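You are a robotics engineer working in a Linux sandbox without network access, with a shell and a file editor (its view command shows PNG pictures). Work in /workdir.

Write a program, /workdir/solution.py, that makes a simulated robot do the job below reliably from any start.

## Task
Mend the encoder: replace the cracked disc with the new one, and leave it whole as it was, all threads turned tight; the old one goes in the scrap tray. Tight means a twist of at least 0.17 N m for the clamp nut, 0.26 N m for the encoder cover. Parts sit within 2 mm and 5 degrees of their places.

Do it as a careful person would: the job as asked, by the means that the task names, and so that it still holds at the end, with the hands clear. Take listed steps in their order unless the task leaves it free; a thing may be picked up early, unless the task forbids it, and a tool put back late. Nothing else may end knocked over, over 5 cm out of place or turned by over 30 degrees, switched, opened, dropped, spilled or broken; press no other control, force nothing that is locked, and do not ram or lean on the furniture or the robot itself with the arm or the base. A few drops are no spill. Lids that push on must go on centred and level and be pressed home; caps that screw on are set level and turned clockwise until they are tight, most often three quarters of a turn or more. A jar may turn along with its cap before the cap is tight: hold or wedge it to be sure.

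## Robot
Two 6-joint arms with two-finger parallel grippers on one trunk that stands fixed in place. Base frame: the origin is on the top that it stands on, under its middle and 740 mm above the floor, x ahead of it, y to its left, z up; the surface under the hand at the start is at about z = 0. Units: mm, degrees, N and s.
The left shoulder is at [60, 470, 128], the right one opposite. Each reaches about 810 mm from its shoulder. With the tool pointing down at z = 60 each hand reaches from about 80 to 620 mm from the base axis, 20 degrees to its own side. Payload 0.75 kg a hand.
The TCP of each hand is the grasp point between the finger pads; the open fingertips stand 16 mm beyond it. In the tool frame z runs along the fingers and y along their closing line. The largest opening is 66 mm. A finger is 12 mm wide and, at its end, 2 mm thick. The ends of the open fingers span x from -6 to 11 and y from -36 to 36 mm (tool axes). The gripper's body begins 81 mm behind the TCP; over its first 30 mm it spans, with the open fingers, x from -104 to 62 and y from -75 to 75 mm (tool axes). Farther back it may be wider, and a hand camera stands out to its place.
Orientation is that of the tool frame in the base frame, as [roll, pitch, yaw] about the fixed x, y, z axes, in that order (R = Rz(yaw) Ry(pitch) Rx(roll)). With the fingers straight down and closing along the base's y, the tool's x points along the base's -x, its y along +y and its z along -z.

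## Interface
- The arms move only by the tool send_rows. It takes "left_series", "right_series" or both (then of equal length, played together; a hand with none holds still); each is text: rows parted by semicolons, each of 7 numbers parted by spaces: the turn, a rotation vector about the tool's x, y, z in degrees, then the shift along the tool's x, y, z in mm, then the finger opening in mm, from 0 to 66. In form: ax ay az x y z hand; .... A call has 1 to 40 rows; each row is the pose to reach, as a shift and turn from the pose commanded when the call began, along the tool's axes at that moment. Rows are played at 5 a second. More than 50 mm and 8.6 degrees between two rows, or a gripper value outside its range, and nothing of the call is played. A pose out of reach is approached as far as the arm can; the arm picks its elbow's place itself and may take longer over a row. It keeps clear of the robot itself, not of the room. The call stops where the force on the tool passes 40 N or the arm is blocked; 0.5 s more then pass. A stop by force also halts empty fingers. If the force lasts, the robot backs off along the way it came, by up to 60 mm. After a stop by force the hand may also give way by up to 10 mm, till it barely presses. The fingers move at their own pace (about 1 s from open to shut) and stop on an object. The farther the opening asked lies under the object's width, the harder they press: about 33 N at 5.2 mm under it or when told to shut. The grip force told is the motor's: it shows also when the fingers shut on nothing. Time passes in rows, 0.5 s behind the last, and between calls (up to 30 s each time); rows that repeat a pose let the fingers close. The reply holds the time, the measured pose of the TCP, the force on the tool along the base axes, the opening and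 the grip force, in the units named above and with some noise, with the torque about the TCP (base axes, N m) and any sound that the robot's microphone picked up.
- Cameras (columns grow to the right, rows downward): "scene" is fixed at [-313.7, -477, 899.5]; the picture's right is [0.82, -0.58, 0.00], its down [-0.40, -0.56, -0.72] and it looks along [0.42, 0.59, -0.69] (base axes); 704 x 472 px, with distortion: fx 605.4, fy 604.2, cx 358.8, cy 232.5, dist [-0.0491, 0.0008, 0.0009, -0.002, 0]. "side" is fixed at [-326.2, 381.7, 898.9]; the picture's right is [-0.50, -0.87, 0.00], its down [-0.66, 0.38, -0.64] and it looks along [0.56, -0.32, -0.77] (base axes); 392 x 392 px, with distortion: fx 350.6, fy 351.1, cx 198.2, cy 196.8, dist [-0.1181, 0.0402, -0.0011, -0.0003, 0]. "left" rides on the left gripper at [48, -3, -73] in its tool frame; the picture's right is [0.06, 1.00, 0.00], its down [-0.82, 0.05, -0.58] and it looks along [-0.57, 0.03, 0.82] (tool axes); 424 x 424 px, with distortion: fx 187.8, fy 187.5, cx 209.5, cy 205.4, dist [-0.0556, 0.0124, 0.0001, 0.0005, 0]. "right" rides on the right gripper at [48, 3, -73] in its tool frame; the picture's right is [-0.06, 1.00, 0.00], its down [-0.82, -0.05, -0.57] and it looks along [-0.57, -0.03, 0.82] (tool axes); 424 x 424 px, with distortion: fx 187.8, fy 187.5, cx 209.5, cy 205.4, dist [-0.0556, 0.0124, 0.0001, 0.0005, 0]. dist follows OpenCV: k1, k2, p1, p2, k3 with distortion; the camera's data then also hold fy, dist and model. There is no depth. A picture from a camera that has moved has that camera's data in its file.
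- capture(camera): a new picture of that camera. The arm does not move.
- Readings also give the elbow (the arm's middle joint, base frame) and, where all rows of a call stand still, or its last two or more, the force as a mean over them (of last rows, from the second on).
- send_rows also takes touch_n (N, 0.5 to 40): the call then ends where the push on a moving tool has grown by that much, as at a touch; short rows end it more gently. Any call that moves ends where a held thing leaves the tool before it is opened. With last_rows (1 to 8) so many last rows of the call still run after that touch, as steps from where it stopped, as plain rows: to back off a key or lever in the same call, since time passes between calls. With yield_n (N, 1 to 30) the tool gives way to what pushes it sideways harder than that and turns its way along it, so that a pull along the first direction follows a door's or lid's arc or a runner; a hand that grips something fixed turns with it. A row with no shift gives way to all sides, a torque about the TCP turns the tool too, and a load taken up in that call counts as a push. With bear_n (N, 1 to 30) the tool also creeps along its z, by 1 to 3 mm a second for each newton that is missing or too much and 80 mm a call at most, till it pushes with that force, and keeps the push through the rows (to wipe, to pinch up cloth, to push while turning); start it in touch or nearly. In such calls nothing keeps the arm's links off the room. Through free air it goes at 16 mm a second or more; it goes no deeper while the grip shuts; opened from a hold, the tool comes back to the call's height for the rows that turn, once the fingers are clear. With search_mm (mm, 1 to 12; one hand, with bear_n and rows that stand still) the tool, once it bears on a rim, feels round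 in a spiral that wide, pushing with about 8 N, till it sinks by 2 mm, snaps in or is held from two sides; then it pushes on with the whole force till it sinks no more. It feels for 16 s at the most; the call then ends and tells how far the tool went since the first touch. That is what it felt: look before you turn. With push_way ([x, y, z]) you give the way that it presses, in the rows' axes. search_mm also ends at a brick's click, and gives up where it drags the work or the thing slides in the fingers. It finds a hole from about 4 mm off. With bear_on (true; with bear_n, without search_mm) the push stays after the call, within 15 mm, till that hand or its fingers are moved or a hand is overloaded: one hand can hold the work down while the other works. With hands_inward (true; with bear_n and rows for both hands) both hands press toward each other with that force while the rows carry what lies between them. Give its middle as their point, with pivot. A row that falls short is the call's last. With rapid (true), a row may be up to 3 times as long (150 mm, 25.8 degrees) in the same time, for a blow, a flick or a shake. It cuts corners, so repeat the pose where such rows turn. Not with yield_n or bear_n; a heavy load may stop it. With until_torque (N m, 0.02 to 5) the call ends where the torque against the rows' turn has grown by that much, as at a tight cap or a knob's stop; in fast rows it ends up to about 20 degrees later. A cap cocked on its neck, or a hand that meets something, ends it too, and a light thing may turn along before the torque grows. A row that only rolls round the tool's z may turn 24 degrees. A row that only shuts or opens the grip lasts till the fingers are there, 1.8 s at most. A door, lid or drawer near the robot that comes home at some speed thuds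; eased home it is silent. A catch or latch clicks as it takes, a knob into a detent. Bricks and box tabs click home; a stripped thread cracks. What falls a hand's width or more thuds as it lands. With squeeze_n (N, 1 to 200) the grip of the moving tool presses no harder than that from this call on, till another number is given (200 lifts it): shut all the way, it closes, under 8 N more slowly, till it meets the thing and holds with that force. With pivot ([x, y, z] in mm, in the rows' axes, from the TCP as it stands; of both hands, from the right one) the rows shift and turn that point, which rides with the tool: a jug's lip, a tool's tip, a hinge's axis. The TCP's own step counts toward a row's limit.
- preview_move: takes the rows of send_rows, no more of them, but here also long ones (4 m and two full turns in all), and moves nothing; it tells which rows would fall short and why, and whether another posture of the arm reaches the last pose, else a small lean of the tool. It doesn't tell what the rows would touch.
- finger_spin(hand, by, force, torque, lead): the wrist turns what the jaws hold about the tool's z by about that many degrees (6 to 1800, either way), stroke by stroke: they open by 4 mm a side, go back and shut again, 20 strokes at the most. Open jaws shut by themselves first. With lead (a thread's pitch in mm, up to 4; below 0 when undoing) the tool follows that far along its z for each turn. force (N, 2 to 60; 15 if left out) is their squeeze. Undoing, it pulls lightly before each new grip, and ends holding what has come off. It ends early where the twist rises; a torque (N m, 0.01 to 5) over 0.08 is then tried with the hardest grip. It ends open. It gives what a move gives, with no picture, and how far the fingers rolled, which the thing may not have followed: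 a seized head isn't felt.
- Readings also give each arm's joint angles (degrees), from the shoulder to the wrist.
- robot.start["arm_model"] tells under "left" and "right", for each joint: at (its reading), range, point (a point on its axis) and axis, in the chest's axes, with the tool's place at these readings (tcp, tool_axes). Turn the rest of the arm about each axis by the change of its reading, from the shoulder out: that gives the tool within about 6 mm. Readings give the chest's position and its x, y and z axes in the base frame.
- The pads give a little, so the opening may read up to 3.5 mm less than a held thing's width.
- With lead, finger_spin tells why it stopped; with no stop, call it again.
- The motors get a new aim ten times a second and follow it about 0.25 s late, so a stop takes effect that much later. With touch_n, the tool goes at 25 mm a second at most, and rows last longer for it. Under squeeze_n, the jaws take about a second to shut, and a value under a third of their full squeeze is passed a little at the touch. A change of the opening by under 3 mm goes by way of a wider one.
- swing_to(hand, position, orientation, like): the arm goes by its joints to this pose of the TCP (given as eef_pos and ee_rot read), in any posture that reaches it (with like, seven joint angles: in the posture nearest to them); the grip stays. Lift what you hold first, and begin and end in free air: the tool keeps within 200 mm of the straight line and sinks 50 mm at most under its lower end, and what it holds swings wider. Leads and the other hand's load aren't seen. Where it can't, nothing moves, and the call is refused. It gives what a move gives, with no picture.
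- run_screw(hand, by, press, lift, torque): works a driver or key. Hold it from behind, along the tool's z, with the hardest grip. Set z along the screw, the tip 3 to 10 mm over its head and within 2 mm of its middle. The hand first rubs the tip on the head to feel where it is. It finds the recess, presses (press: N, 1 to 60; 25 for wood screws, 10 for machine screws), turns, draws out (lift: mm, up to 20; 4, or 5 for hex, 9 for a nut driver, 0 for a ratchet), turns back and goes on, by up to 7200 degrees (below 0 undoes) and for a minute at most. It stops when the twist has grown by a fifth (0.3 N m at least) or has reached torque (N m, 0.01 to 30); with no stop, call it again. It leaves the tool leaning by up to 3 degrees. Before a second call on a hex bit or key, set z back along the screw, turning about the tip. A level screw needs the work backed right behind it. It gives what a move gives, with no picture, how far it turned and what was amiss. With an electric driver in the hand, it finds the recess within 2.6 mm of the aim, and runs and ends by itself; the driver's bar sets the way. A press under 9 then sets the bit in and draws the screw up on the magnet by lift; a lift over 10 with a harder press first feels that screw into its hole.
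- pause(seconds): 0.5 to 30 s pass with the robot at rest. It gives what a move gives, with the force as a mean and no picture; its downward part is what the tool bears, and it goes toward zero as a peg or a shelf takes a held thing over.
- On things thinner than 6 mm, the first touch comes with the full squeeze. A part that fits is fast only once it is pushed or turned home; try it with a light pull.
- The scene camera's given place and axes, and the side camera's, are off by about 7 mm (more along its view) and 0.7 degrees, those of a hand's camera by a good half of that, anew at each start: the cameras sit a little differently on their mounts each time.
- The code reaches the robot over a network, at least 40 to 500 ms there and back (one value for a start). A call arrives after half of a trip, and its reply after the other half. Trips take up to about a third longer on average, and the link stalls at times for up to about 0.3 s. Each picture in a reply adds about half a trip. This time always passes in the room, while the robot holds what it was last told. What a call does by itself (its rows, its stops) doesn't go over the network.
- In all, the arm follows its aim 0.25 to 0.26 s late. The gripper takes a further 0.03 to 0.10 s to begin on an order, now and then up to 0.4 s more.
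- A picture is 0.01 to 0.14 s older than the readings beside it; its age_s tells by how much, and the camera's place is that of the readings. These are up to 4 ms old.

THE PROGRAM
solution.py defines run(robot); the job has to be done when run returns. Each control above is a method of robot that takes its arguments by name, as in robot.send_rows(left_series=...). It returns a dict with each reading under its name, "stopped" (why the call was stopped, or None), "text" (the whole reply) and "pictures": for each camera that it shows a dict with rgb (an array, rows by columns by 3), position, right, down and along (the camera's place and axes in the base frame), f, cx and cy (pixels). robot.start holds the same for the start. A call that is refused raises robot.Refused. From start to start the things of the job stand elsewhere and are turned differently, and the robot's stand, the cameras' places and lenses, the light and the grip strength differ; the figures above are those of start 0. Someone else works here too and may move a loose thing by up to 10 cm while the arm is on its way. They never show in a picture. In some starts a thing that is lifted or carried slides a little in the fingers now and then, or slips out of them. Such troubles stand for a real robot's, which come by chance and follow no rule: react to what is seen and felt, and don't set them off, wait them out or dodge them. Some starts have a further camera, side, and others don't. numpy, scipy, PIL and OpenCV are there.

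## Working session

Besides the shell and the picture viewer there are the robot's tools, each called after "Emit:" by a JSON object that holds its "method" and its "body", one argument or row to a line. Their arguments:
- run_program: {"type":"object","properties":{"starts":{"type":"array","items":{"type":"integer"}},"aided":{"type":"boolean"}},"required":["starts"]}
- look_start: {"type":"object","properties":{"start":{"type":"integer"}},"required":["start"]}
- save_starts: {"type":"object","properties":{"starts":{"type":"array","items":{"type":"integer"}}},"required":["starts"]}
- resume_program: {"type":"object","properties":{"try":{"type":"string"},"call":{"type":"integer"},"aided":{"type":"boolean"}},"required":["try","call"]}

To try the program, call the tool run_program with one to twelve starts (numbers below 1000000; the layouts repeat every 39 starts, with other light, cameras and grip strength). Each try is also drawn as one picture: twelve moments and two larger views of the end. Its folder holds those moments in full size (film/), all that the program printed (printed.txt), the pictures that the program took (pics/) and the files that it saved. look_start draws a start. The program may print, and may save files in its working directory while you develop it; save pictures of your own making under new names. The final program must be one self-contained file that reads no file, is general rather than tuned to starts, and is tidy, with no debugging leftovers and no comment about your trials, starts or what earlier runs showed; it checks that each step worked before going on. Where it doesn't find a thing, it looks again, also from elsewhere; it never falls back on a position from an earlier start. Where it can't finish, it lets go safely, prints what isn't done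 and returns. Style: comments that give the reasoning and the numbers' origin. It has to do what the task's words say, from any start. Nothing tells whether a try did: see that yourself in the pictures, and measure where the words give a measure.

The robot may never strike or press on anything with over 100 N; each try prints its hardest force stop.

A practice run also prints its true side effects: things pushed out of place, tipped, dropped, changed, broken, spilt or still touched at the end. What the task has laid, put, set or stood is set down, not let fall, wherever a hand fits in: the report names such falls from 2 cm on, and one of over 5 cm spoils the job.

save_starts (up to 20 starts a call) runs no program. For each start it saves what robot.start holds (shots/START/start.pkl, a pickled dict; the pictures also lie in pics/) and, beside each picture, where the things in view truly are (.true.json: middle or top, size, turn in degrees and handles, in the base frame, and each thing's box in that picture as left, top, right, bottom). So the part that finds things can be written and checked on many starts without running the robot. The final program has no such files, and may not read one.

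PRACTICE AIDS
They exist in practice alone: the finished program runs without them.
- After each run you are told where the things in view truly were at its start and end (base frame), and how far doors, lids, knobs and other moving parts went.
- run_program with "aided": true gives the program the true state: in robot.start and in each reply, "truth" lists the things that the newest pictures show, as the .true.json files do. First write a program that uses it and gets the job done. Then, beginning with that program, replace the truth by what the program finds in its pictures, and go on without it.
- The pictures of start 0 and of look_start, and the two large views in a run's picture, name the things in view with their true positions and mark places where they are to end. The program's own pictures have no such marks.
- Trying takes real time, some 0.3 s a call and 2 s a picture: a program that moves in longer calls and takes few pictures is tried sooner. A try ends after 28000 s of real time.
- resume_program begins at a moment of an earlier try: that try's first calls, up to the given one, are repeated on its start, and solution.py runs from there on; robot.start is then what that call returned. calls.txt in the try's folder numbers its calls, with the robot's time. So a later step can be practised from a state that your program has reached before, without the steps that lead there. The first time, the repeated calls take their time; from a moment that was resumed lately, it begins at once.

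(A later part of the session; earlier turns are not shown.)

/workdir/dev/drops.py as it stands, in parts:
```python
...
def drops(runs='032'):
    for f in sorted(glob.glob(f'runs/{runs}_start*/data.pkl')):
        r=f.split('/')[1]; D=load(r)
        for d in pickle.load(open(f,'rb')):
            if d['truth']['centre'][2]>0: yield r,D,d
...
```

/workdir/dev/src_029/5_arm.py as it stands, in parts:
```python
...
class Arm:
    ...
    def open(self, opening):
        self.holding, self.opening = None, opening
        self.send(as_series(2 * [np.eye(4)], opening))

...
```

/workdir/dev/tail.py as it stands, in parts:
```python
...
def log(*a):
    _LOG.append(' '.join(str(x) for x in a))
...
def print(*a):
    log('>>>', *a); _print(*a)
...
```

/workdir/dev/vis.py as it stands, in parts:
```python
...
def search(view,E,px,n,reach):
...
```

```bash
cd /workdir && cat src/7_*
```

```text
# --------------------------------------------------------------------- job

STROKE = 300      # of the wrist's 350 degrees
TRAY_REACH = 566  # the tool still points down there when a disc is over the rim


def raised(tool, by):
    """The tool drawn back along its fingers."""
    return tool @ shift(z=-by)


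class Job:
    def __init__(self, robot):
        self.robot = robot
        self.arm = Arm(robot)
        self.scene = Scene(self.arm)
        self.failed_rolls = []  # the wrist's roll at each mishap of the present step

    def tool_for(self, frame, roll, hold):
        """The tool's pose for a part at `frame` that is held as in `hold`."""
        # The part is round, so the tool may go round its axis, to the nearest to upright.
        upright = self.scene.over(frame[:2, 3], 0, roll)
        return untwisted(frame, upright @ hold) @ inv(hold)

    def best_roll(self, part, frame, *holds):
        """A roll of the wrist that keeps the hand clear in these holds; None if none does."""
        tools = {roll: [self.tool_for(frame, roll, hold) for hold in holds]
                 for roll in range(-160, 161, 10)}
        gaps = {roll: min(self.scene.clearance(tool, part) for tool in tools[roll])
                for roll in tools}

        def cost(roll):
            # A gap of 12 mm is ample. Beyond that, the less roll the better, and
            # the more nearly level the two fingertips are.
            failures = sum(abs(roll - failed) < 25 for failed in self.failed_rolls)
            return (abs(roll) / 30 + 5 * failures - min(gaps[roll], 12)
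                    + 20 * abs(tools[roll][0][2, 1]))

        for roll in sorted(tools, key=cost):
            if gaps[roll] > 0 and all(abs(tool[2, 1]) < 0.28  # the sine of 16 degrees
                                      and self.arm.reaches(raised(tool, HOVER), tool)
                                      for tool in tools[roll]):
                return roll
        return None

    def surround(self, part, roll, hold, see):
        """Bring the open fingers round a part, which `see` finds in a view."""
        arm = self.arm
        for _ in range(4):
            goal = self.tool_for(see(arm.look(), part), roll, hold)
            miss = (inv(goal) @ arm.tool)[:3, 3]
            if norm(miss) < 8:
                return arm.move(goal, within=1.2)
            if norm(miss[:2]) > 3:  # line up above it first
                arm.move(raised(arm.tool, max(0, HOVER + miss[2])))
                arm.move(raised(goal, HOVER), within=2)
            arm.lower(goal)
            if arm.tool[2, 3] - goal[2, 3] > 6:
                raise Trouble(f"the fingers met something on their way to the {part.name}")
        raise Trouble(f"the hand doesn't settle round the {part.name}")

    def surround_fitted(self, part, roll):
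        arm, scene = self.arm, self.scene
        goal = self.tool_for(scene.encoder @ shift(z=scene.fitted[part]), roll, nominal_hold(part))
        arm.open(part.opening)
        if norm(goal[:3, 3] - arm.tool[:3, 3]) > 8:
            arm.travel(raised(goal, HOVER))
        elif abs(roll - arm.roll_now) > 8:
            arm.roll(roll - arm.roll_now)
        self.surround(part, roll, nominal_hold(part), scene.see_fitted)

    def grip_fitted(self, part):
        try:
            self.arm.close_on(part)
        except Trouble:
            self.scene.lose(part)
            raise

    def lift(self, part, hold):
        """Draw the gripped part straight up, and see how it is held."""
        arm, scene = self.arm, self.scene
        clear = part.entry + 10 - scene.fitted[part] if part in scene.fitted else 25
        scene.in_hand = scene.gripped = hold
        scene.lying[part] = arm.tool @ scene.in_hand
        scene.fitted.pop(part, None)
        if arm.go(shift(z=clear) @ arm.tool, pace=8):
            raise Trouble(f"the {part.name} caught on something")
        arm.move(arm.overhead(arm.tool))
        scene.see_held(arm.look())

    def unscrew(self, part):
        """Turn a part off its thread, and end holding it."""
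        arm, scene = self.arm, self.scene
        rise = part.pitch * STROKE / 360
        for _ in range(int((part.loose - part.seat) / rise) + 5):
            self.surround_fitted(part, -STROKE / 2)
            self.grip_fitted(part)
            arm.roll(STROKE, rise)
            scene.fitted[part] = min(scene.fitted[part] + rise, part.loose)
            if scene.fitted[part] > part.loose - 1:
                # The arm is soft: on a thread that still holds, this is a light pull.
                before = arm.tool
                arm.go(raised(before, 5), pace=4)
                if arm.tool[2, 3] - before[2, 3] > 2:
                    return
                arm.go(raised(arm.tool, -4), pace=4)
        raise Trouble(f"the {part.name} doesn't come off its thread")

    def pick_up(self, part, holds):
        """Take a part from the table, in the first of these holds that has room."""
        arm, scene = self.arm, self.scene
        for hold in holds:
            roll = self.best_roll(part, scene.lying[part], hold)
            if roll is not None:
                arm.travel(raised(self.tool_for(scene.lying[part], roll, hold), HOVER))
                self.surround(part, roll, hold, scene.see_lying)
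                arm.close_on(part)
                return self.lift(part, hold)
        raise Trouble(f"the hand can't get at the {part.name}")

    def turn_up(self, part):
        """Turn a toppled nut back: the hand leans one way to take it, the other to set it down."""
        # Gripped nearer the tips than usual, for these must stay off the table.
        out = 5 if tilt(self.scene.lying[part]) < 135 else 9
        self.pick_up(part, [shift(PAD_MIDDLE, 0, out) @ swung(part, nominal_hold(part), way * swing)
                            for swing in range(45, 181, 15) for way in (-1, 1)])
        self.set_aside(part)

    def fetch(self, part):
        """Get a part into the hand, from the encoder or from the table."""
        arm, scene = self.arm, self.scene
        hold = nominal_hold(part)
        if arm.holding is part:
            return
        if part not in scene.fitted:
            arm.open(part.opening)
            scene.find(part)
        if part not in scene.fitted:
            for _ in range(3):
                if tilt(scene.lying[part]) > 45:
                    self.turn_up(part)
            # A leaning disc needs a leaning hand, or else one that grips it askew.
            return self.pick_up(part, [swung(part, hold, swing) for swing in (0, -7, 7, -14, 14)])
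        if part.threaded:
            self.unscrew(part)
        else:
            self.surround_fitted(part, 0)
            self.grip_fitted(part)
        self.lift(part, hold)

    def let_go(self, part):
        """Open, and draw back far enough to see the part whole."""
        self.arm.open(part.opening)
        self.arm.go(raised(self.arm.tool, HOVER), pace=15)

    def set_down(self, part, frame, roll, rest=0):
        """Lower the held part till it stands at this pose, or `rest` degrees short of it."""
        arm, scene = self.arm, self.scene

        def goal():
            return self.tool_for(frame, roll, swung(part, scene.in_hand, -rest))

        arm.travel(shift(z=HOVER) @ goal())
        scene.see_held(arm.look())
        arm.move(shift(z=HOVER) @ goal(), within=3)
        arm.lower(goal(), beyond=15)  # the table's height is known to 6 mm or so
        if arm.tool[2, 3] - goal()[2, 3] > 10:
            scene.see_held(arm.look())
        if arm.tool[2, 3] - goal()[2, 3] > 10:
            scene.bare &= norm(GRID - frame[:2, 3], axis=2) > part.radius
            raise Trouble(f"something lies where the {part.name} was to go")
        standing = arm.tool @ scene.in_hand
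        scene.lying[part] = standing if abs(rest) > 45 else shift(*standing[:2, 3], frame[2, 3])
        self.let_go(part)
        scene.see_lying(arm.look(), part)

    def set_aside(self, part):
        """Set the held part on a free place, as nearly upright as the hand can lean."""
        scene = self.scene
        swing = swing_of(scene.in_hand)
        way, places = np.sign(swing), scene.free_places(part)
        # The nut rights itself from up to 30 degrees. Failing that, it is laid on
        # its side, so that the hand can take it again leaning by 45 degrees.
        for rest in [angle for angle in (0, 8, 16) if angle < abs(swing) + 1] + [90] * (part is NUT):
            holds = [swung(part, scene.in_hand, -way * rest)]
            if rest == 90:
                holds.append(swung(part, scene.in_hand, -swing - way * 45))
            for place in places:
                frame = shift(*place, scene.table)
                roll = self.best_roll(part, frame, *holds)
                if roll is not None:
                    return self.set_down(part, frame, roll, way * rest)
        raise Trouble(f"there is no room for the {part.name}")

    def put_on(self, part):
        """Bring the held part over the encoder's axis, slide it down and let go."""
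        arm, scene = self.arm, self.scene
        roll = STROKE / 2 if part.threaded else 0

        def tool_at(height):
            return self.tool_for(scene.encoder @ shift(z=height), roll, scene.in_hand)

        def see_foot():
            """Where the part's foot is on the encoder, with both seen in one picture."""
            view = arm.look()
            scene.see_encoder(view)
            seen = scene.see_held(view)
            return (inv(scene.encoder) @ arm.tool @ scene.in_hand)[:3, 3], seen

        def slid_on():
            # On the shaft's tip the nut stands 4 mm too high, and would fall off.
            foot, _ = see_foot()
            return foot[2] < part.loose + 2.2 and norm(foot[:2]) < 2

        if scene.held_loosely():
            raise Trouble(f"the {part.name} has slid in the fingers")
        arm.travel(tool_at(part.entry + HOVER))
        for gap, within in (HOVER, 4), (15, 2), (5, 0.8):
            for _ in range(4):
                arm.move(tool_at(part.entry + gap), within)
                foot, seen = see_foot()
                if scene.held_loosely():
                    raise Trouble(f"the {part.name} has slid in the fingers")
                if seen and norm(foot[:2]) < within + 0.3:
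                    break
            if norm(foot[:2]) > within + 2 or not seen:
                raise Trouble(f"the {part.name} doesn't line up with the encoder")
        arm.lower(tool_at(part.loose), beyond=5)
        if not slid_on():  # it stands on an edge, or jams
            arm.feel_down()
            if not slid_on():
                raise Trouble(f"the {part.name} didn't slide on")
        scene.fitted[part] = part.loose
        del scene.lying[part]
        arm.open(part.opening)

    def screw_home(self, part):
        """Run a part down its thread until it meets its seat."""
        arm, scene = self.arm, self.scene
        sink, binding = part.pitch * STROKE / 360, 0
        for _ in range(int((part.loose - part.seat) / sink) + 6):
            self.surround_fitted(part, STROKE / 2)
            self.grip_fitted(part)
            # Aiming 3 mm too low pushes with 7 N, so that the thread catches.
            push = 3 if scene.fitted[part] > part.loose - 1.5 else 0
            reply = arm.roll(-STROKE, -sink - push, until_torque=0.15)
            # Running free, thread and wrist together show 0.12 N m at most.
            resisted = reply["stopped"] or reply["left_moment"][2] > 0.18
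            if resisted and scene.fitted[part] - sink < part.seat + 0.8:
                return
            scene.fitted[part] = max(scene.fitted[part] - sink, part.seat)
            binding = binding + 1 if resisted else 0
            if binding > 1:
                break
        self.unscrew(part)
        self.lift(part, nominal_hold(part))
        raise Trouble(f"the {part.name} doesn't run down its thread")

    def tighten(self, part):
        """Turn a seated part on in small steps; returns the twist reached (N m)."""
        arm = self.arm

        def step():
            return arm.roll(-4, rest=3)["left_moment"][2]

        # The wrist's friction shows as a torque too: measure it with open fingers.
        self.surround_fitted(part, 90)
        friction = np.mean([step() for _ in range(4)][1:])
        self.grip_fitted(part)
        # Single readings scatter by 0.04 N m, hence the mean of three. The aim is half
        # as much again as the mark; the pads creep on the nut, so that takes many steps.
        twists, reached = [], 0.0
        while len(twists) < 20 and reached < 1.5 * part.tight:
            twists.append(step() - friction)
            reached = max(reached, sum(twists[-3:]) / 3)
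        return reached

    # The steps. Each can be begun again after a mishap.

    def get_ready(self):
        arm = self.arm
        park_right_arm(self.robot)
        arm.move(shift(z=max(0, LOOKOUT_HEIGHT - arm.tool[2, 3])) @ arm.tool)
        for tool in self.scene.lookouts():
            arm.travel(tool)
            if arm.find_mount():
                return self.scene.survey()
        raise Trouble("the hand camera doesn't show the fingers")

    def take_off(self, part):
        self.fetch(part)
        self.set_aside(part)

    def scrap(self, part):
        arm, scene = self.arm, self.scene
        self.fetch(part)
        scene.find_tray()
        # The disc has 22 mm of room or more each way, so it may stop 15 mm short
        # of the tray's middle. Beyond that, the tool leans out to reach.
        out = scene.tray - arm.base
        place = scene.tray - unit(out) * np.clip(norm(out) - TRAY_REACH, 0, 15)
        for lean in 0, 8, 16, 24:
            frame = (shift(*place, scene.table + 4 + part.radius * np.sin(np.radians(lean)))
                     @ turn(*lean * np.cross((*unit(out), 0), (0, 0, 1))))
            roll = self.best_roll(part, frame, scene.in_hand)
            if roll is not None:
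                break
        else:
            raise Trouble("the hand can't get into the tray")
        self.set_down(part, frame, roll)
        # The tray is loose too. Within 35 mm of its middle, the disc is inside the rim.
        scene.find_tray()
        if norm(scene.lying[part][:2, 3] - scene.tray) > 35:
            raise Trouble(f"the {part.name} isn't in the tray")

    def fit(self, part):
        arm, scene = self.arm, self.scene
        if part not in scene.fitted:
            self.fetch(part)
            self.put_on(part)
        if part.threaded:
            self.screw_home(part)
            twist = self.tighten(part)
            print(f"The {part.name} is turned to {twist:.2f} N m.")
            if twist < part.tight:
                raise Trouble(f"the {part.name} isn't tight")
        # With the open fingers still round the part, its height shows to 0.5 mm.
        arm.open(part.opening)
        for _ in range(4):
            if scene.measure_height(arm.look(), part, FAIR_MATCH):
                break
            arm.roll(-np.copysign(70, arm.roll_now))  # glare goes with the way of looking
        else:
            scene.lose(part)
            raise Trouble(f"the {part.name} doesn't show on the encoder")
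        if abs(scene.fitted[part] - part.seat) > 1.8:
            self.fetch(part)
            raise Trouble(f"the {part.name} wasn't on its seat")
        self.let_go(part)

    def back_off(self):
        """Get clear above the work; only a part that is off the encoder stays held."""
        arm = self.arm
        if arm.holding is None or arm.holding in self.scene.fitted:
            arm.open(max(arm.opening, min(arm.width + 16, 66)))
        if arm.tool[2, 3] < TRAVEL_HEIGHT - 10:
            arm.go(shift(z=HOVER) @ arm.tool, pace=15)
            arm.go(arm.overhead(arm.tool))

    def attempt(self, step, *parts):
        """Try a step a few times, getting clear after each mishap; True if it worked."""
        self.failed_rolls = []
        for number in range(8):
            try:
                if number:
                    self.back_off()
                if self.arm.holding and (number % 2 == 0 or self.scene.held_loosely()):
                    self.set_aside(self.arm.holding)  # a new grip may do better
                step(*parts)
                return True
            except (Trouble, self.robot.Refused) as trouble:
                print(f"Mishap: {trouble}.")
                self.failed_rolls.append(self.arm.roll_now)
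        return False

    def withdraw(self):
        """End with an empty hand, well above the work."""
        self.back_off()
        if self.arm.holding:
            self.set_aside(self.arm.holding)
        self.arm.travel(self.scene.lookouts()[0])


def run(robot):
    job = Job(robot)
    steps = [("find the things", job.get_ready),
             ("take off the cover", job.take_off, COVER),
             ("take off the clamp nut", job.take_off, NUT),
             ("scrap the old disc", job.scrap, OLD_DISC),
             ("fit the new disc", job.fit, NEW_DISC),
             ("screw on the clamp nut", job.fit, NUT),
             ("screw on the cover", job.fit, COVER)]
    while steps and job.attempt(*steps[0][1:]):
        del steps[0]
    if not job.attempt(job.withdraw):
        steps.append(("get the hand clear",))
    print(f"Not done: {', '.join(step[0] for step in steps)}." if steps else "Done.")
```

```bash
cd /workdir && for f in dev/ed.py dev/tail.py dev/off.py dev/res.py dev/x_drop.py dev/drops.py dev/mk.sh dev/lg.sh dev/show.py dev/sum.py; do echo "#### $f"; cat $f; done; ls runs | tail -30; nproc
```

```text
#### dev/ed.py
def sub(path, old, new):
    s=open(path).read(); assert s.count(old)==1,(path,old,s.count(old)); open(path,'w').write(s.replace(old,new))
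def between(path, a, b, new):
    s=open(path).read(); i=s.index(a); j=s.index(b,i); open(path,'w').write(s[:i]+new+s[j:])
g='src/1_geometry.py'; h='src/2_shapes.py'; v='src/3_vision.py'; t='src/4_table.py'; a='src/5_arm.py'; c='src/6_scene.py'; j='src/7_job.py'
#### dev/tail.py


# ======================= development tail =======================
import os, pickle, sys, time, traceback
np.set_printoptions(precision=2, suppress=True, linewidth=220)
_LOG = []
_N = dict(call=0, pic=0, t=0.0)
_TRUTH = {}
_JOB = []
def log(*a):
    _LOG.append(' '.join(str(x) for x in a))
_names = {id(HOUSING): 'HOUS', id(COVER_SHAPE): 'COVER', id(NUT_SHAPE): 'NUT', id(NEW_DISC_SHAPE): 'DISC', id(OLD_DISC_SHAPE): 'OLD', id(CLOSED_ENCODER): 'CLOSED'}
_locate = locate
_FITS = []
def locate(view, shape, guesses, span, doubt, axes=np.eye(3), covered_by=()):
    frame, match = _locate(view, shape, guesses, span, doubt, axes, covered_by)
    name = _names.get(id(shape), 'FING')
    log(f"   fit p{_N['pic']} {sys._getframe(1).f_code.co_name} {name} m={match:.2f} at", frame[:3, 3], 'd', (frame[:3, 3] - guesses[0][:3, 3]) @ axes, 'rot', rotvec(frame[:3, :3] @ guesses[0][:3, :3].T) @ axes, f'tilt {tilt(frame):.1f}')
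    try:
        e, px, _ = seen_edges(view, shape, frame, covered_by, 4)
        px = px[sample(view.open, px) > .5]
        _FITS.append(dict(pic=view.number if hasattr(view, 'number') else _N['pic'], name=name, match=match, px=px, frame=frame, cam=view.pose.copy(), who=sys._getframe(1).f_code.co_name, guess=guesses[0]))
    except Exception as ex:
        pass
    return frame, match
_look = Arm.look
def look(self):
    v = _look(self); v.number = _N['pic']
    _VIEWS[_N['pic']] = dict(pose=v.pose.copy(), tool=self.tool, width=self.width, joints=self.joints)
    return v
_VIEWS = {}
_PICS = {}
Arm.look = look
class Spy:
    def __init__(s, robot):
        s._r = robot; s.start = robot.start; s.Refused = robot.Refused
    def __getattr__(s, name):
        f = getattr(s._r, name)
        def g(**kw):
            _N['call'] += 1
            r = f(**kw)
            who = '/'.join(sys._getframe(k).f_code.co_name for k in (4, 3, 2) if k < len(traceback.extract_stack()))
            t = r.get('truth')
            if t:
                for x in (t['things'] if isinstance(t, dict) else t):
                    if any(k in x['name'] for k in ('disc', 'clamp nut', 'encoder cover', 'scrap tray')) and 'centre' in x and (x['name'] not in _TRUTH or norm(np.subtract(x['centre'], _TRUTH[x['name']]['centre'])) > .9 or x['yaw'] != _TRUTH[x['name']]['yaw']):
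                        log('   truth', x['name'], x.get('centre'), 'tilt', x.get('tilt'), 'yaw', x.get('yaw'))
                    _TRUTH[x['name']] = x
            if name == 'capture':
                _N['pic'] += 1
                _PICS[_N['pic']] = r['pictures'][kw['camera']]
            elif name == 'preview_move':
                if 'fall short' in r['text']: log(f"c{_N['call']} preview", r['text'][:160].replace('\n', ' '))
            else:
                _N['t'] = r.get('time')
                extra = [l for l in r['text'].split('\n') if not l.startswith(('left_', 'right_', 'chest', 'time', 'left joints allow', 'truth'))]
                ser = kw.get('left_series', '')
                log(f"c{_N['call']} t{r.get('time')} {who} n{ser.count(';') + 1} [{ser.split(';')[-1]}]", {k: v for k, v in kw.items() if 'series' not in k} or '', r.get('left_eef_pos'), 'q6', r['left_joint angles'][6], 'F', r.get('left_contact_force'), 'Mz', r['left_moment'][2], 'w', r.get('left_gripper_width'), r.get('left_gripper_force'), r.get('stopped') or '', [x[:150] for x in extra] or '')
            return r
        return g
_move = Arm.move
def move(self, goal, within=6.0):
    n = _N['call']; _move(self, goal, within)
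    m = inv(goal) @ self.tool
    if _N['call'] > n: log('      move miss', m[:3, 3], f'tilt {tilt(m):.2f} within', within)
Arm.move = move
_PARTS = {p.name: p for p in (COVER, NUT, OLD_DISC, NEW_DISC)}
_SNAP = {}
def _snap(job):
    import copy
    a = {k: v for k, v in job.arm.__dict__.items() if k != 'robot'}; a['holding'] = a['holding'] and a['holding'].name
    s = {k: v for k, v in job.scene.__dict__.items() if k != 'arm'}
    for k in 'fitted', 'lying': s[k] = {p.name: v for p, v in s[k].items()}
    s['bare'] = None if s['bare'] is None else np.packbits(s['bare'])
    _SNAP[_N['call']] = copy.deepcopy((a, s))
def _restore(robot, state):
    a, s = state; job = Job.__new__(Job); job.robot = robot; job.failed_rolls = []
    job.arm = Arm.__new__(Arm); job.arm.__dict__.update(a); job.arm.robot = robot; job.arm.holding = _PARTS.get(a['holding'])
    job.scene = Scene(job.arm); job.scene.__dict__.update(s)
    for k in 'fitted', 'lying': setattr(job.scene, k, {_PARTS[p]: v for p, v in s[k].items()})
    job.scene.bare = np.unpackbits(s['bare'])[:GRID[..., 0].size].reshape(GRID.shape[:2]).astype(bool)
    return job
for _k in ('pick_up', 'turn_up', 'set_aside', 'fetch', 'set_down', 'put_on', 'screw_home', 'tighten', 'unscrew', 'lift', 'get_ready', 'scrap', 'back_off'):
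    def _wrap(k, f):
        def g(self, *a):
            log(f'=== {k}', *[x.name if isinstance(x, Part) else (x[:3, 3] if isinstance(x, np.ndarray) else '' if isinstance(x, list) else x) for x in a], f"(call {_N['call']})")
            if not _JOB: _JOB.append(self)
            _snap(self)
            return f(self, *a)
        return g
    if hasattr(Job, _k): setattr(Job, _k, _wrap(_k, getattr(Job, _k)))
_sf = Scene.measure_height
def measure_height(self, view, part, *a):
    r = _sf(self, view, part, *a); log(f'      height {part.name} {self.fitted[part]:.2f}', r); return r
Scene.measure_height = measure_height
_sh = Scene.see_held
def see_held(self, view, *a):
    n, k = len(_LOG), len(_FITS); r = _sh(self, view, *a)
    fs = _FITS[k:]; ms = ' '.join(f"{f['match']:.2f}" for f in fs); del _LOG[n:]
    if fs: _FITS[k:] = [min(fs, key=lambda f: norm(f['frame'] - self.arm.tool @ self.in_hand))]
    log(f"      in hand p{_N['pic']} {self.arm.holding.name}", r, self.in_hand[:3, 3], rotvec(untwisted(self.in_hand @ FLIP, np.eye(4))[:3, :3]), ms); return r
Scene.see_held = see_held
_sp = Scene.spot
def spot(self, view, part, *a):
    n, k = len(_LOG), len(_FITS); r = _sp(self, view, part, *a)
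    fs = sorted(_FITS[k:], key=lambda f: -f['match']); del _LOG[n:]; _FITS[k:] = fs[:2]
    log(f"   spot p{getattr(view, 'number', '?')} {part.name}", r and (f'{r[1]:.2f}', r[0][:3, 3], r[0][:3, 2]), [(round(f['match'], 2), int(tilt(f['frame'])), f['frame'][:2, 3].round()) for f in fs[:4]]); return r
Scene.spot = spot
_sv = Scene.survey
def survey(self):
    _sv(self); log('   offsets', self.arm.offsets, 'stand', self.stand[:3, 3], 'leaflet', None if self.leaflet is None else (self.leaflet[:3, 3], heading(self.leaflet[:, 0])), 'tray', self.tray, 'carrier', self.carrier, 'lying', {p.name: f[:3, 3] for p, f in self.lying.items()})
Scene.survey = survey
_ft = Scene.find_tray
def find_tray(self):
    _ft(self); log('   tray', self.tray)
Scene.find_tray = find_tray
_print = print
def print(*a):
    log('>>>', *a); _print(*a)
_run = run
def run(robot):
    t = time.process_time()
    try:
        _run(Spy(robot))
    except Exception:
        print(traceback.format_exc()[-900:])
    finally:
        _print('calls', _N['call'], 'pics', _N['pic'], 'time', _N['t'], 'cpu', round(time.process_time() - t))
        open('log.txt', 'w').write('\n'.join(_LOG) + '\n')
        j = _JOB[0] if _JOB else None
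        pickle.dump(dict(snap=_SNAP, fits=_FITS, views=_VIEWS, pics=_PICS, start=robot.start, bare=j and j.scene.bare, mount=j and j.arm.mount, offsets=j and j.arm.offsets), open('dbg.pkl', 'wb'))
#### dev/off.py
"""offline helpers"""
import pickle,sys,glob,numpy as np
src=''.join(open(f).read() for f in sorted(glob.glob('/workdir/src/[1-7]_*.py')))
exec(src)
np.set_printoptions(precision=2, suppress=True, linewidth=200)
def load(run):
    return pickle.load(open(f'/workdir/runs/{run}/dbg.pkl','rb'))
def view_of(D,n):
    v=View(D['pics'][n]); r=D['views'][n]; v.pose=r['pose'].copy(); v.mask_fingers(r['tool'],r['width']); v.tool=r['tool']; return v
PARTS=dict(COVER=COVER,NUT=NUT,DISC=NEW_DISC,OLD=OLD_DISC)
#### dev/res.py
"""res.py RUN CALL 'python statements using job' : build a solution that goes on from a snapshot"""
import sys,pickle,base64,zlib,subprocess,textwrap
run,call,body=sys.argv[1],int(sys.argv[2]),sys.argv[3]
D=pickle.load(open(f'/workdir/runs/{run}/dbg.pkl','rb'))
if call not in D['snap']: sys.exit(str(sorted(D['snap'])))
b=base64.b64encode(zlib.compress(pickle.dumps(D['snap'][call]))).decode()
open('/workdir/dev/x_res.py','w').write(f'''
import base64, zlib
def _run(robot):
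    job = _restore(robot, pickle.loads(zlib.decompress(base64.b64decode("{b}")))); arm, scene = job.arm, job.scene
    _JOB.append(job)
'''+textwrap.indent(body,'    ')+'\n')
subprocess.run(['/workdir/dev/mk.sh','dev/x_res.py'])
#### dev/x_drop.py
def _true(name):
    x = _TRUTH.get(name); return x
def _run(robot):
    job = Job(robot); arm, scene = job.arm, job.scene
    _JOB.append(job)
    rng = np.random.default_rng(int(abs(robot.start['left_eef_pos'][0]) * 10))
    job.attempt(job.get_ready)
    DATA = []
    def shots(part, name):
        robot.pause(seconds=2)
        arm.open(part.opening)
        arm.travel(arm.overhead(scene.over(scene.encoder[:2, 3], 0, 0))); arm.look()
        x = _true(name); c = np.array(x['centre'][:2], float)
        print('DROPPED', name, x['centre'], x['tilt'], x['yaw'])
        for z, roll in (170, 0), (170, 40), (125 if part is COVER else 95, 0), (125 if part is COVER else 95, 70):
            try:
                t = scene.over(c + rng.normal(0, 4, 2), z, roll)
                if z == 170: t = arm.overhead(t)
                elif scene.clearance(t, part) < 3: continue
                arm.travel(t); arm.look()
                x = _true(name)
                DATA.append(dict(pic=_N['pic'], part=part.name, truth=x, z=z, roll=roll)); _snap(job); DATA[-1]['call'] = _N['call']
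            except Trouble as e:
                log('no view', e)
        pickle.dump(DATA, open('data.pkl', 'wb'))
    def drop(part, name):
        places = scene.free_places(part); place = places[rng.integers(min(4, len(places)))]
        if rng.random() < 0.35: place = scene.encoder[:2, 3] + rng.uniform(25, 55) * rotation((0, 0, rng.uniform(0, 360)))[:2, 0]
        t = scene.over(place, 185, rng.uniform(-90, 90)) @ turn(y=rng.uniform(-45, 45))
        try: arm.travel(t)
        except Trouble: pass
        arm.open(66)
        shots(part, name)
    for part, name, n in (COVER, 'encoder cover', 3), (NUT, 'clamp nut', 4):
        for k in range(n):
            if not job.attempt(job.fetch, part): print('FAILED fetch', name); break
            if k == n - 1: job.attempt(job.set_aside, part); break
            drop(part, name)
            if part is COVER and _true(name)['tilt'] > 45:
                scene.lying[COVER] = shift(*_true(name)['centre'][:2], scene.table); break
#### dev/drops.py
exec(open('dev/off.py').read())
def drops(runs='032'):
    for f in sorted(glob.glob(f'runs/{runs}_start*/data.pkl')):
        r=f.split('/')[1]; D=load(r)
        for d in pickle.load(open(f,'rb')):
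            if d['truth']['centre'][2]>0: yield r,D,d
if __name__=='__main__' and sys.argv[0].endswith('drops.py'):
    ims=[]
    for r,D,d in drops():
        if d['part']!=sys.argv[1] or d['truth']['tilt']<20: continue
        v=view_of(D,d['pic']); c=np.array(d['truth']['centre'],float)
        s=D['snap'][d['call']][1]['stand'][:3,3]; enc=np.array([175,140,0]) 
        p=v.project((c+s-enc)[None])[0]; h=int((26 if 'nut' in d['part'] else 62)/v.pixel_size(shift(*c)))
        rgb=np.pad(np.asarray(D['pics'][d['pic']]['rgb']).astype(np.uint8),((200,200),(200,200),(0,0)))
        x,y=np.clip(np.int32(p),-50,470)+200; im=cv2.resize(rgb[y-h:y+h,x-h:x+h],(200,200),interpolation=cv2.INTER_CUBIC)
        cv2.putText(im,f"{r[9:]} p{d['pic']} t{d['truth']['tilt']} z{d['z']}",(2,12),0,.45,(255,255,0),1); ims.append(im)
    ims+=[np.zeros_like(ims[0])]*(-len(ims)%8)
    cv2.imwrite('/tmp/m.png',np.vstack([np.hstack(ims[k:k+8]) for k in range(0,len(ims),8)])[...,::-1])
#### dev/mk.sh
#!/bin/bash
cd /workdir
if [ "$1" = final ]; then cat src/[1-7]_*.py > solution.py; else cat src/[1-7]_*.py dev/tail.py $1 > solution.py; fi
python -c "import ast;ast.parse(open('solution.py').read())" && python -m pyflakes solution.py 2>/dev/null; wc -l solution.py
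#### dev/lg.sh
#!/bin/bash
# lg.sh RUN FROM-PATTERN [TO-PATTERN] : condensed log
sed -n "/$2/,/${3:-XXXXX}/p" /workdir/runs/$1/log.txt | sed -e 's/ 0\.000/ 0/g' -e 's/stopped in row/STOP/' -e 's/(left hand): the force on the tool/force/' -e 's/\/send n/ n/' | cut -c1-${W:-220}
#### dev/show.py
"""show.py RUN [-z zoom] [-b box] pics... : overlays of the fits"""
import sys,pickle,numpy as np,cv2,argparse
ap=argparse.ArgumentParser(); ap.add_argument('items',nargs='+'); ap.add_argument('-z',type=float,default=1.2); ap.add_argument('-b',type=int,default=0); ap.add_argument('-c',type=int,default=3); ap.add_argument('-n',action='store_true'); ap.add_argument('-f',default='')
a=ap.parse_args(); ims=[]
for it in a.items:
    if '_' in it: run=it; D=pickle.load(open(f'/workdir/runs/{run}/dbg.pkl','rb')); continue
    n=int(it); rgb=np.asarray(D['pics'][n]['rgb']).astype(np.uint8); im=cv2.resize(rgb,None,fx=a.z,fy=a.z,interpolation=cv2.INTER_CUBIC)
    fits=[f for f in D['fits'] if f['pic']==n and a.f in f['name']]; lab=f'{run} p{n}'
    for k,f in enumerate(fits):
        col=[(0,255,0),(255,0,255),(0,255,255),(255,255,0)][k%4]; lab+=f" {f['name']}{f['match']:.2f}"
        if not a.n:
            for p in f['px']: cv2.circle(im,tuple(np.round(((p+.5)*a.z-.5)*4).astype(int).tolist()),4,col,-1,cv2.LINE_AA,2)
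    if a.b:
        c=fits[-1]['px'].mean(0) if fits and len(fits[-1]['px']) else np.array([212,212]); c=np.clip(c,a.b/2,424-a.b/2); x,y=((c-a.b/2)*a.z).astype(int); im=im[y:y+int(a.b*a.z),x:x+int(a.b*a.z)].copy()
    cv2.putText(im,lab[:70],(3,14),0,0.45,(0,0,0),3); cv2.putText(im,lab[:70],(3,14),0,0.45,(255,255,0),1); ims.append(im)
h=max(i.shape[0] for i in ims); w=max(i.shape[1] for i in ims); c=min(a.c,len(ims))
W=np.zeros((h*((len(ims)+c-1)//c),w*c,3),np.uint8)
for k,i in enumerate(ims): W[k//c*h:k//c*h+i.shape[0],k%c*w:k%c*w+i.shape[1]]=i
cv2.imwrite('/tmp/m.png',W[...,::-1])
#### dev/sum.py
"""sum.py RUNNO : one line per start"""
import sys,glob,re
for d in sorted(glob.glob(f'/workdir/runs/{sys.argv[1]}_start*'),key=lambda s:int(s.split('start')[-1])):
    p=open(d+'/printed.txt').read().strip().split('\n')
    print(d.split('/')[-1], ' | '.join(x.replace('Mishap: the ','').replace('The ','').replace(' is turned to','') for x in p)[:700])
028_start26
028_start27
028_start28
028_start29
029_start2
029_start30
029_start31
029_start32
029_start33
029_start34
029_start35
029_start36
029_start37
029_start38
029_start4
029_start5
030_start32
031_start32
032_start0
032_start1
032_start13
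032_start14
032_start20
032_start24
032_start30
032_start32
032_start6
032_start7
032_start8
032_start9
2
```

```bash
cd /workdir && grep -h "stopped in row" runs/032_start*/log.txt | grep -v "lower\|roll" | cut -c1-330 | head; echo; python - <<'E'
import glob,re,numpy as np
F=[]
for f in glob.glob('/workdir/runs/02[689]_start*/log.txt'):
    for l in open(f):
        if re.match(r'c\d+ t\S+ \w+/move/go',l) or '/move/go' in l or 'move/go/send' in l:
            m=re.search(r'F \[([^\]]*)\]',l); F.append([float(x) for x in m.group(1).split(',')])
F=np.array(F); print(len(F), np.percentile(F,[0,0.1,1,50,99,99.9,100],axis=0))
E
```

```text
c54 t96.7 move/go/send n6 [-0.048 -0.160 -0.129 -0.347 0.222 -68.002 0.000]  [175.2, 142.5, 190.6] q6 152.1 F [0.2, -0.4, 0.4] Mz -0.01 w 0.0 24.7 stopped in row 6 (left hand): the held thing left the tool; the commanded pose is now the measured one ['stopped in row 6 (left hand): the held thing left the tool; the commanded pose
c293 t511.4 move/go/send n3 [-0.098 -0.215 -0.102 1.067 -0.950 5.460 40.000]  [119.1, 292.3, 15.4] q6 -69.1 F [-3.1, 4.2, 8.9] Mz -0.05 w 40.6 0.0 stopped in row 2 (left hand): the force on the tool passed its limit at 47 N (the readings are from after the stop); the commanded pose is now the measured one ['stops so far: 1, the 
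>>> Mishap: the arm was held up: stopped in row 2 (left hand): the force on the tool passed its limit at 47 N (the readings are from after the stop); the commanded pose is now the measured one.
c179 t290.4 move/go/send n3 [-0.307 0.566 -0.104 -1.278 3.609 6.233 40.000]  [261.0, 97.3, 16.1] q6 51.2 F [0.9, -1.0, 0.7] Mz -0.03 w 43.9 0.0 stopped in row 3 (left hand): the force on the tool passed its limit at 43 N (the readings are from after the stop); the commanded pose is now the measured one ['stops so far: 1, the har
>>> Mishap: the arm was held up: stopped in row 3 (left hand): the force on the tool passed its limit at 43 N (the readings are from after the stop); the commanded pose is now the measured one.
c319 t507.6 move/go/send n3 [0.164 -0.272 -0.054 -2.503 0.978 5.986 40.000]  [280.6, 245.0, 16.1] q6 1.4 F [0.0, -0.8, 1.0] Mz 0.01 w 39.9 0.0 stopped in row 2 (left hand): the force on the tool passed its limit at 50 N (the readings are from after the stop); the commanded pose is now the measured one ['stops so far: 2, the hard
>>> Mishap: the arm was held up: stopped in row 2 (left hand): the force on the tool passed its limit at 50 N (the readings are from after the stop); the commanded pose is now the measured one.
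c343 t540.5 move/go/send n3 [-0.082 0.673 -0.166 0.673 2.791 5.971 40.000]  [284.5, 243.4, 16.1] q6 32.6 F [0.0, 0.3, 2.0] Mz 0.05 w 40.3 1.6 stopped in row 2 (left hand): the force on the tool passed its limit at 51 N (the readings are from after the stop); the commanded pose is now the measured one ['stops so far: 3, the harde
>>> Mishap: the arm was held up: stopped in row 2 (left hand): the force on the tool passed its limit at 51 N (the readings are from after the stop); the commanded pose is now the measured one.
c372 t579.3 move/go/send n3 [0.166 0.172 0.250 0.343 0.523 5.918 40.000]  [282.3, 244.7, 16.7] q6 62.4 F [-0.9, 1.7, -0.1] Mz -0.01 w 45.5 0.0 stopped in row 2 (left hand): the force on the tool passed its limit at 53 N (the readings are from after the stop); the commanded pose is now the measured one ['stops so far: 4, the hard

3802 [[ -4.9    -13.4     -6.4   ]
 [ -4.3199 -11.6199  -6.0199]
 [ -3.2     -8.3     -4.9   ]
 [  0.1     -0.2     -0.6   ]
 [  3.1      8.499    2.8   ]
 [  4.1199  11.4199   3.5199]
 [  4.4     12.2      4.8   ]]
```

```bash
cd /workdir && for f in runs/032_start*/log.txt; do grep -B12 "passed its limit at" $f | grep -v "^   fit\|truth" | cut -c1-200 | head -40; done | head -70
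```

```text
c282 t494.8 fetch/open/send n2 [0.000 0.000 0.000 0.000 0.000 0.000 40.000]  [115.9, 290.1, 170.4] q6 153.4 F [0.0, -0.2, -1.3] Mz 0.02 w 40.0 0.2  
c283 t497.1 travel/roll/send n8 [0 0 150.488 0 0 -0.000 40]  [116.3, 290.4, 171.0] q6 3.5 F [-0.8, 0.7, -2.1] Mz 0.06 w 40.0 0.1  
   spot p65 clamp nut ('0.60', array([116.95, 291.87,  -1.46]), array([ 0., -0.,  1.])) [(0.6, 0, array([117., 292.])), (0.53, 179, array([117., 292.])), (0.38, 89, array([118., 280.])), (0.37, 90, ar
=== pick_up clamp nut  (call 284)
c286 t499.5 travel/roll/send n4 [0 0 70.194 0 0 -0.000 40]  [116.0, 290.1, 171.4] q6 -66.4 F [-0.4, 1.2, -1.7] Mz 0.04 w 40.0 0.0  
c287 t501.8 move/go/send n8 [1.604 0.493 0.064 3.446 -5.788 115.169 40.000]  [117.4, 290.3, 61.7] q6 -67.2 F [0.7, -0.7, 2.2] Mz 0.03 w 40.0 0.0  
      move miss [ 0.04  0.39 -0.34] tilt 0.20 within 6.0
c289 t507.1 lower/go/send n22 [0.423 -0.092 -1.825 3.340 -1.058 51.295 40.000] {'touch_n': 8} [118.8, 291.7, 15.2] q6 -67.1 F [-0.3, 2.2, 4.9] Mz 0.03 w 39.7 0.0 stopped in row 21 (left hand): the for
c290 t508.4 lower/go/send n4 [-0.219 -0.127 0.186 1.255 -0.038 4.690 40.000] {'touch_n': 8} [118.9, 291.7, 15.2] q6 -67.2 F [-2.3, 2.2, 5.1] Mz -0.02 w 39.7 0.0 stopped in row 3 (left hand): the force
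c292 t510.3 move/go/send n4 [-0.031 -0.803 -0.199 0.792 -0.375 5.597 40.000]  [119.5, 291.2, 15.2] q6 -68.2 F [-4.6, 8.3, 31.3] Mz 0.18 w 38.0 0.2  
c293 t511.4 move/go/send n3 [-0.098 -0.215 -0.102 1.067 -0.950 5.460 40.000]  [119.1, 292.3, 15.4] q6 -69.1 F [-3.1, 4.2, 8.9] Mz -0.05 w 40.6 0.0 stopped in row 2 (left hand): the force on the tool p
>>> Mishap: the arm was held up: stopped in row 2 (left hand): the force on the tool passed its limit at 47 N (the readings are from after the stop); the commanded pose is now the measured one.
c169 t275.9 move/go/send n3 [-0.170 0.075 1.217 5.173 0.105 6.692 40.000]  [257.7, 99.4, 56.7] q6 52.1 F [1.6, -1.4, 2.6] Mz 0.02 w 39.9 0.0  
c170 t277.1 move/go/send n3 [0.571 -0.204 -0.318 -2.735 2.999 -6.835 40.000]  [257.0, 101.0, 55.7] q6 51.5 F [2.3, -5.1, -1.8] Mz 0.01 w 39.9 0.1  
c171 t278.3 move/go/send n3 [1.191 -0.829 -1.063 -6.257 -3.691 -5.662 40.000]  [259.3, 100.3, 57.0] q6 51.5 F [0.4, 1.2, -3.3] Mz -0.01 w 39.9 0.1  
      move miss [ 0.01 -0.52  0.67] tilt 0.23 within 2
c172 t283.3 lower/go/send n19 [-1.413 1.192 0.864 9.342 2.749 55.752 40.000] {'touch_n': 8} [260.7, 100.9, 16.4] q6 51.7 F [-0.4, 0.8, 0.4] Mz 0.03 w 39.9 0.0 stopped in row 19 (left hand): the force 
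c173 t284.6 lower/go/send n4 [-0.019 -0.095 0.928 -1.023 -4.177 0.061 40.000] {'touch_n': 8} [261.3, 99.4, 16.3] q6 51.4 F [-1.7, 4.7, 0.1] Mz 0.09 w 39.9 0.2  
c175 t285.9 move/go/send n3 [-0.154 0.726 -0.513 -1.779 1.171 5.566 40.000]  [261.2, 99.0, 15.9] q6 51.3 F [-5.0, 8.2, 9.4] Mz 0.07 w 40.6 2.2  
c176 t287.0 move/go/send n3 [-0.523 0.714 -0.038 3.649 3.574 8.093 40.000]  [261.2, 99.0, 15.9] q6 51.1 F [-2.7, 6.2, 18.2] Mz 0.1 w 40.6 2.3  
c177 t288.2 move/go/send n3 [-0.381 0.108 0.097 3.644 -1.341 5.513 40.000]  [261.1, 98.9, 16.0] q6 51.1 F [-2.8, 6.4, 28.3] Mz 0.07 w 41.2 3.6  
c178 t289.4 move/go/send n3 [-0.497 0.344 -0.012 1.377 0.781 5.757 40.000]  [261.1, 98.5, 16.3] q6 51.4 F [-5.9, 12.0, 31.6] Mz -0.01 w 41.2 4.0  
c179 t290.4 move/go/send n3 [-0.307 0.566 -0.104 -1.278 3.609 6.233 40.000]  [261.0, 97.3, 16.1] q6 51.2 F [0.9, -1.0, 0.7] Mz -0.03 w 43.9 0.0 stopped in row 3 (left hand): the force on the tool pass
>>> Mishap: the arm was held up: stopped in row 3 (left hand): the force on the tool passed its limit at 43 N (the readings are from after the stop); the commanded pose is now the measured one.
--
   spot p65 clamp nut ('0.72', array([277.23, 238.49,  -0.5 ]), array([-0., -0.,  1.])) [(0.72, 0, array([277., 238.])), (0.59, 179, array([277., 239.])), (0.56, 90, array([270., 251.])), (0.52, 90, a
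c310 t496.6 move/go/send n12 [-0.373 0.145 3.390 -139.687 -23.898 124.053 40.000]  [286.4, 249.1, 168.3] q6 1.4 F [-3.3, 2.7, -1.7] Mz 0.05 w 39.9 0.1  ['stops so far: 1, the hardest at 43 N']
      move miss [-0.54  2.61  1.01] tilt 0.33 within 6.0
   spot p66 clamp nut ('0.71', array([277.25, 238.2 ,   0.58]), array([ 0., -0.,  1.])) [(0.71, 0, array([277., 238.])), (0.7, 179, array([278., 238.])), (0.45, 89, array([284., 226.])), (0.42, 89, ar
=== pick_up clamp nut  (call 311)
c313 t499.2 move/go/send n8 [0.297 0.784 1.589 5.682 -10.301 109.706 40.000]  [282.3, 245.2, 63.7] q6 2.0 F [1.4, 0.4, 3.2] Mz 0.05 w 39.9 0.2  ['stops so far: 1, the hardest at 43 N']
      move miss [-0.37 -1.26  0.04] tilt 0.32 within 6.0
c315 t504.0 lower/go/send n22 [0.809 -0.014 0.308 0.988 -1.661 51.679 40.000] {'touch_n': 8} [280.1, 244.8, 15.9] q6 1.1 F [-0.4, -0.3, 1.3] Mz -0.01 w 39.9 0.0 stopped in row 21 (left hand): the forc
c316 t505.4 lower/go/send n4 [-0.098 -0.210 -0.788 -0.835 2.064 3.061 40.000] {'touch_n': 8} [280.6, 244.7, 15.9] q6 1.6 F [-2.5, 1.1, 6.6] Mz 0.02 w 39.9 0.0  ['stops so far: 1, the hardest at 43 N']
c318 t506.6 move/go/send n3 [0.211 -0.223 0.169 -1.942 1.076 6.084 40.000]  [280.6, 245.0, 16.0] q6 1.6 F [-12.5, 8.9, 28.3] Mz 0.26 w 39.6 0.1  ['stops so far: 1, the hardest at 43 N']
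c319 t507.6 move/go/send n3 [0.164 -0.272 -0.054 -2.503 0.978 5.986 40.000]  [280.6, 245.0, 16.1] q6 1.4 F [0.0, -0.8, 1.0] Mz 0.01 w 39.9 0.0 stopped in row 2 (left hand): the force on the tool passe
>>> Mishap: the arm was held up: stopped in row 2 (left hand): the force on the tool passed its limit at 50 N (the readings are from after the stop); the commanded pose is now the measured one.
--
      move miss [ 0.42 -0.14 -0.1 ] tilt 0.15 within 6.0
   spot p71 clamp nut ('0.63', array([277.01, 238.55,  -0.12]), array([0., 0., 1.])) [(0.63, 0, array([277., 239.])), (0.53, 179, array([278., 238.])), (0.37, 90, array([266., 240.])), (0.36, 90, arra
=== pick_up clamp nut  (call 334)
c336 t530.4 move/go/send n9 [0.121 -1.110 -30.559 0.267 4.086 -4.032 40.000]  [284.6, 248.0, 168.9] q6 31.6 F [2.7, -3.0, 0.9] Mz -0.01 w 39.9 0.1  ['stops so far: 2, the hardest at 50 N']
      move miss [-0.52  0.45  0.42] tilt 0.14 within 6.0
c337 t532.5 move/go/send n8 [0.166 1.040 2.075 7.365 -9.298 110.215 40.000]  [282.7, 246.2, 62.5] q6 31.2 F [0.8, -1.3, 2.0] Mz 0.05 w 39.9 0.1  ['stops so far: 2, the hardest at 50 N']
      move miss [-0.3  -0.55  0.45] tilt 0.20 within 6.0
c339 t537.2 lower/go/send n20 [-0.030 0.023 -0.530 -1.644 -0.042 47.305 40.000] {'touch_n': 8} [284.5, 243.8, 16.1] q6 31.6 F [0.9, -2.0, 4.5] Mz -0.03 w 39.6 0.0  ['stops so far: 2, the hardest at 50
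c341 t538.5 move/go/send n3 [-0.149 -0.031 0.465 2.288 -2.727 5.961 40.000]  [284.6, 243.7, 16.1] q6 31.8 F [-3.5, 2.7, 21.7] Mz 0.11 w 39.9 1.2  ['stops so far: 2, the hardest at 50 N']
c342 t539.6 move/go/send n3 [-0.279 0.254 0.152 1.769 0.504 5.955 40.000]  [284.4, 243.4, 16.0] q6 32.6 F [-4.9, 5.0, 35.6] Mz -0.03 w 40.3 2.2  ['stops so far: 2, the hardest at 50 N']
c343 t540.5 move/go/send n3 [-0.082 0.673 -0.166 0.673 2.791 5.971 40.000]  [284.5, 243.4, 16.1] q6 32.6 F [0.0, 0.3, 2.0] Mz 0.05 w 40.3 1.6 stopped in row 2 (left hand): the force on the tool passed
>>> Mishap: the arm was held up: stopped in row 2 (left hand): the force on the tool passed its limit at 51 N (the readings are from after the stop); the commanded pose is now the measured one.
--
c361 t565.0 travel/roll/send n4 [0 0 -60.068 0 0 -0.000 40]  [281.5, 245.8, 171.5] q6 61.4 F [1.3, -0.9, -1.8] Mz -0.04 w 40.3 0.1  ['stops so far: 3, the hardest at 51 N']
```

```bash
cd /workdir && python dev/drops.py "clamp nut" && cp /tmp/m.png /tmp/nut.png && python dev/drops.py "encoder cover" && cp /tmp/m.png /tmp/cov.png && python - <<'E'
exec(open('dev/drops.py').read().split("if __name__")[0])
for r,D,d in drops(): print(r,d['part'],d['pic'],d['z'],d['roll'],d['call'],d['truth']['centre'],d['truth']['tilt'],d['truth']['yaw'])
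E
```

```text
Traceback (most recent call last):
  File "/workdir/dev/drops.py", line 17, in <module>
    ims+=[np.zeros_like(ims[0])]*(-len(ims)%8)
                        ~~~^^^
IndexError: list index out of range
```

View /tmp/nut.png

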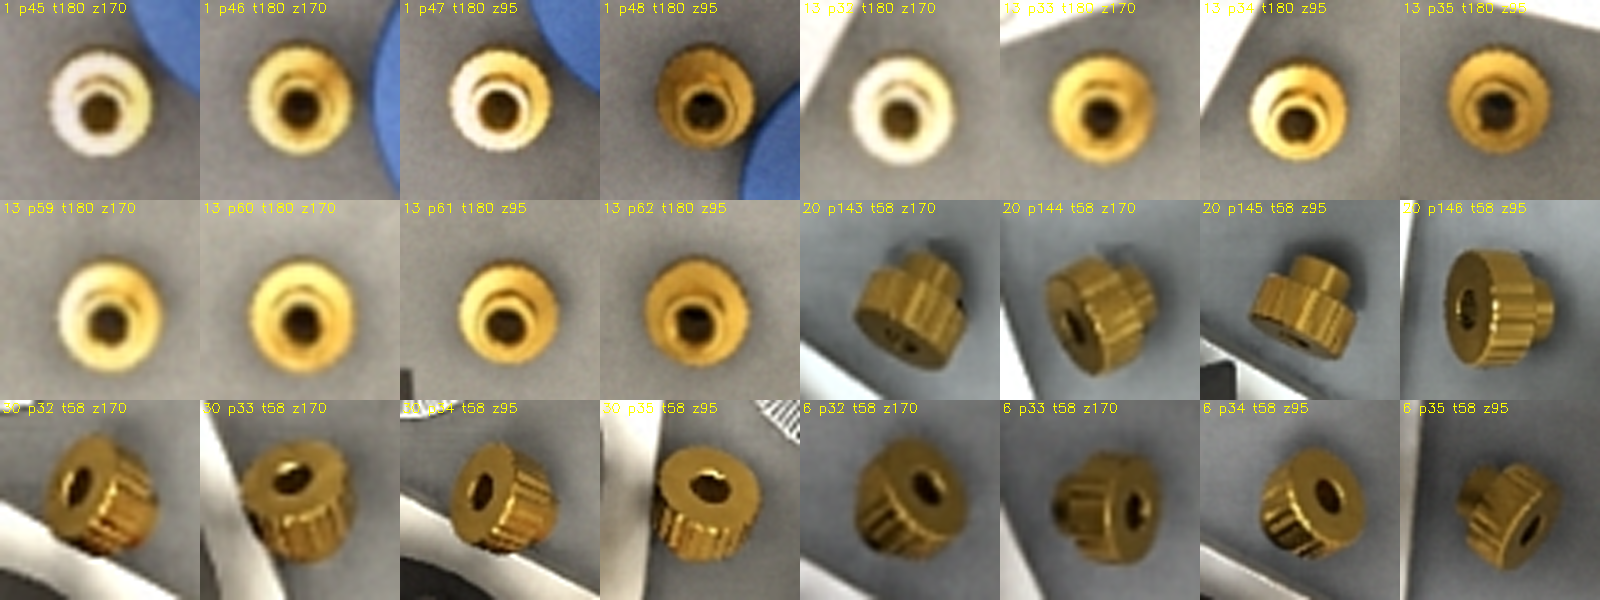

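View /tmp/cov.png

```text
The path /tmp/cov.png does not exist. Please provide a valid path.
```

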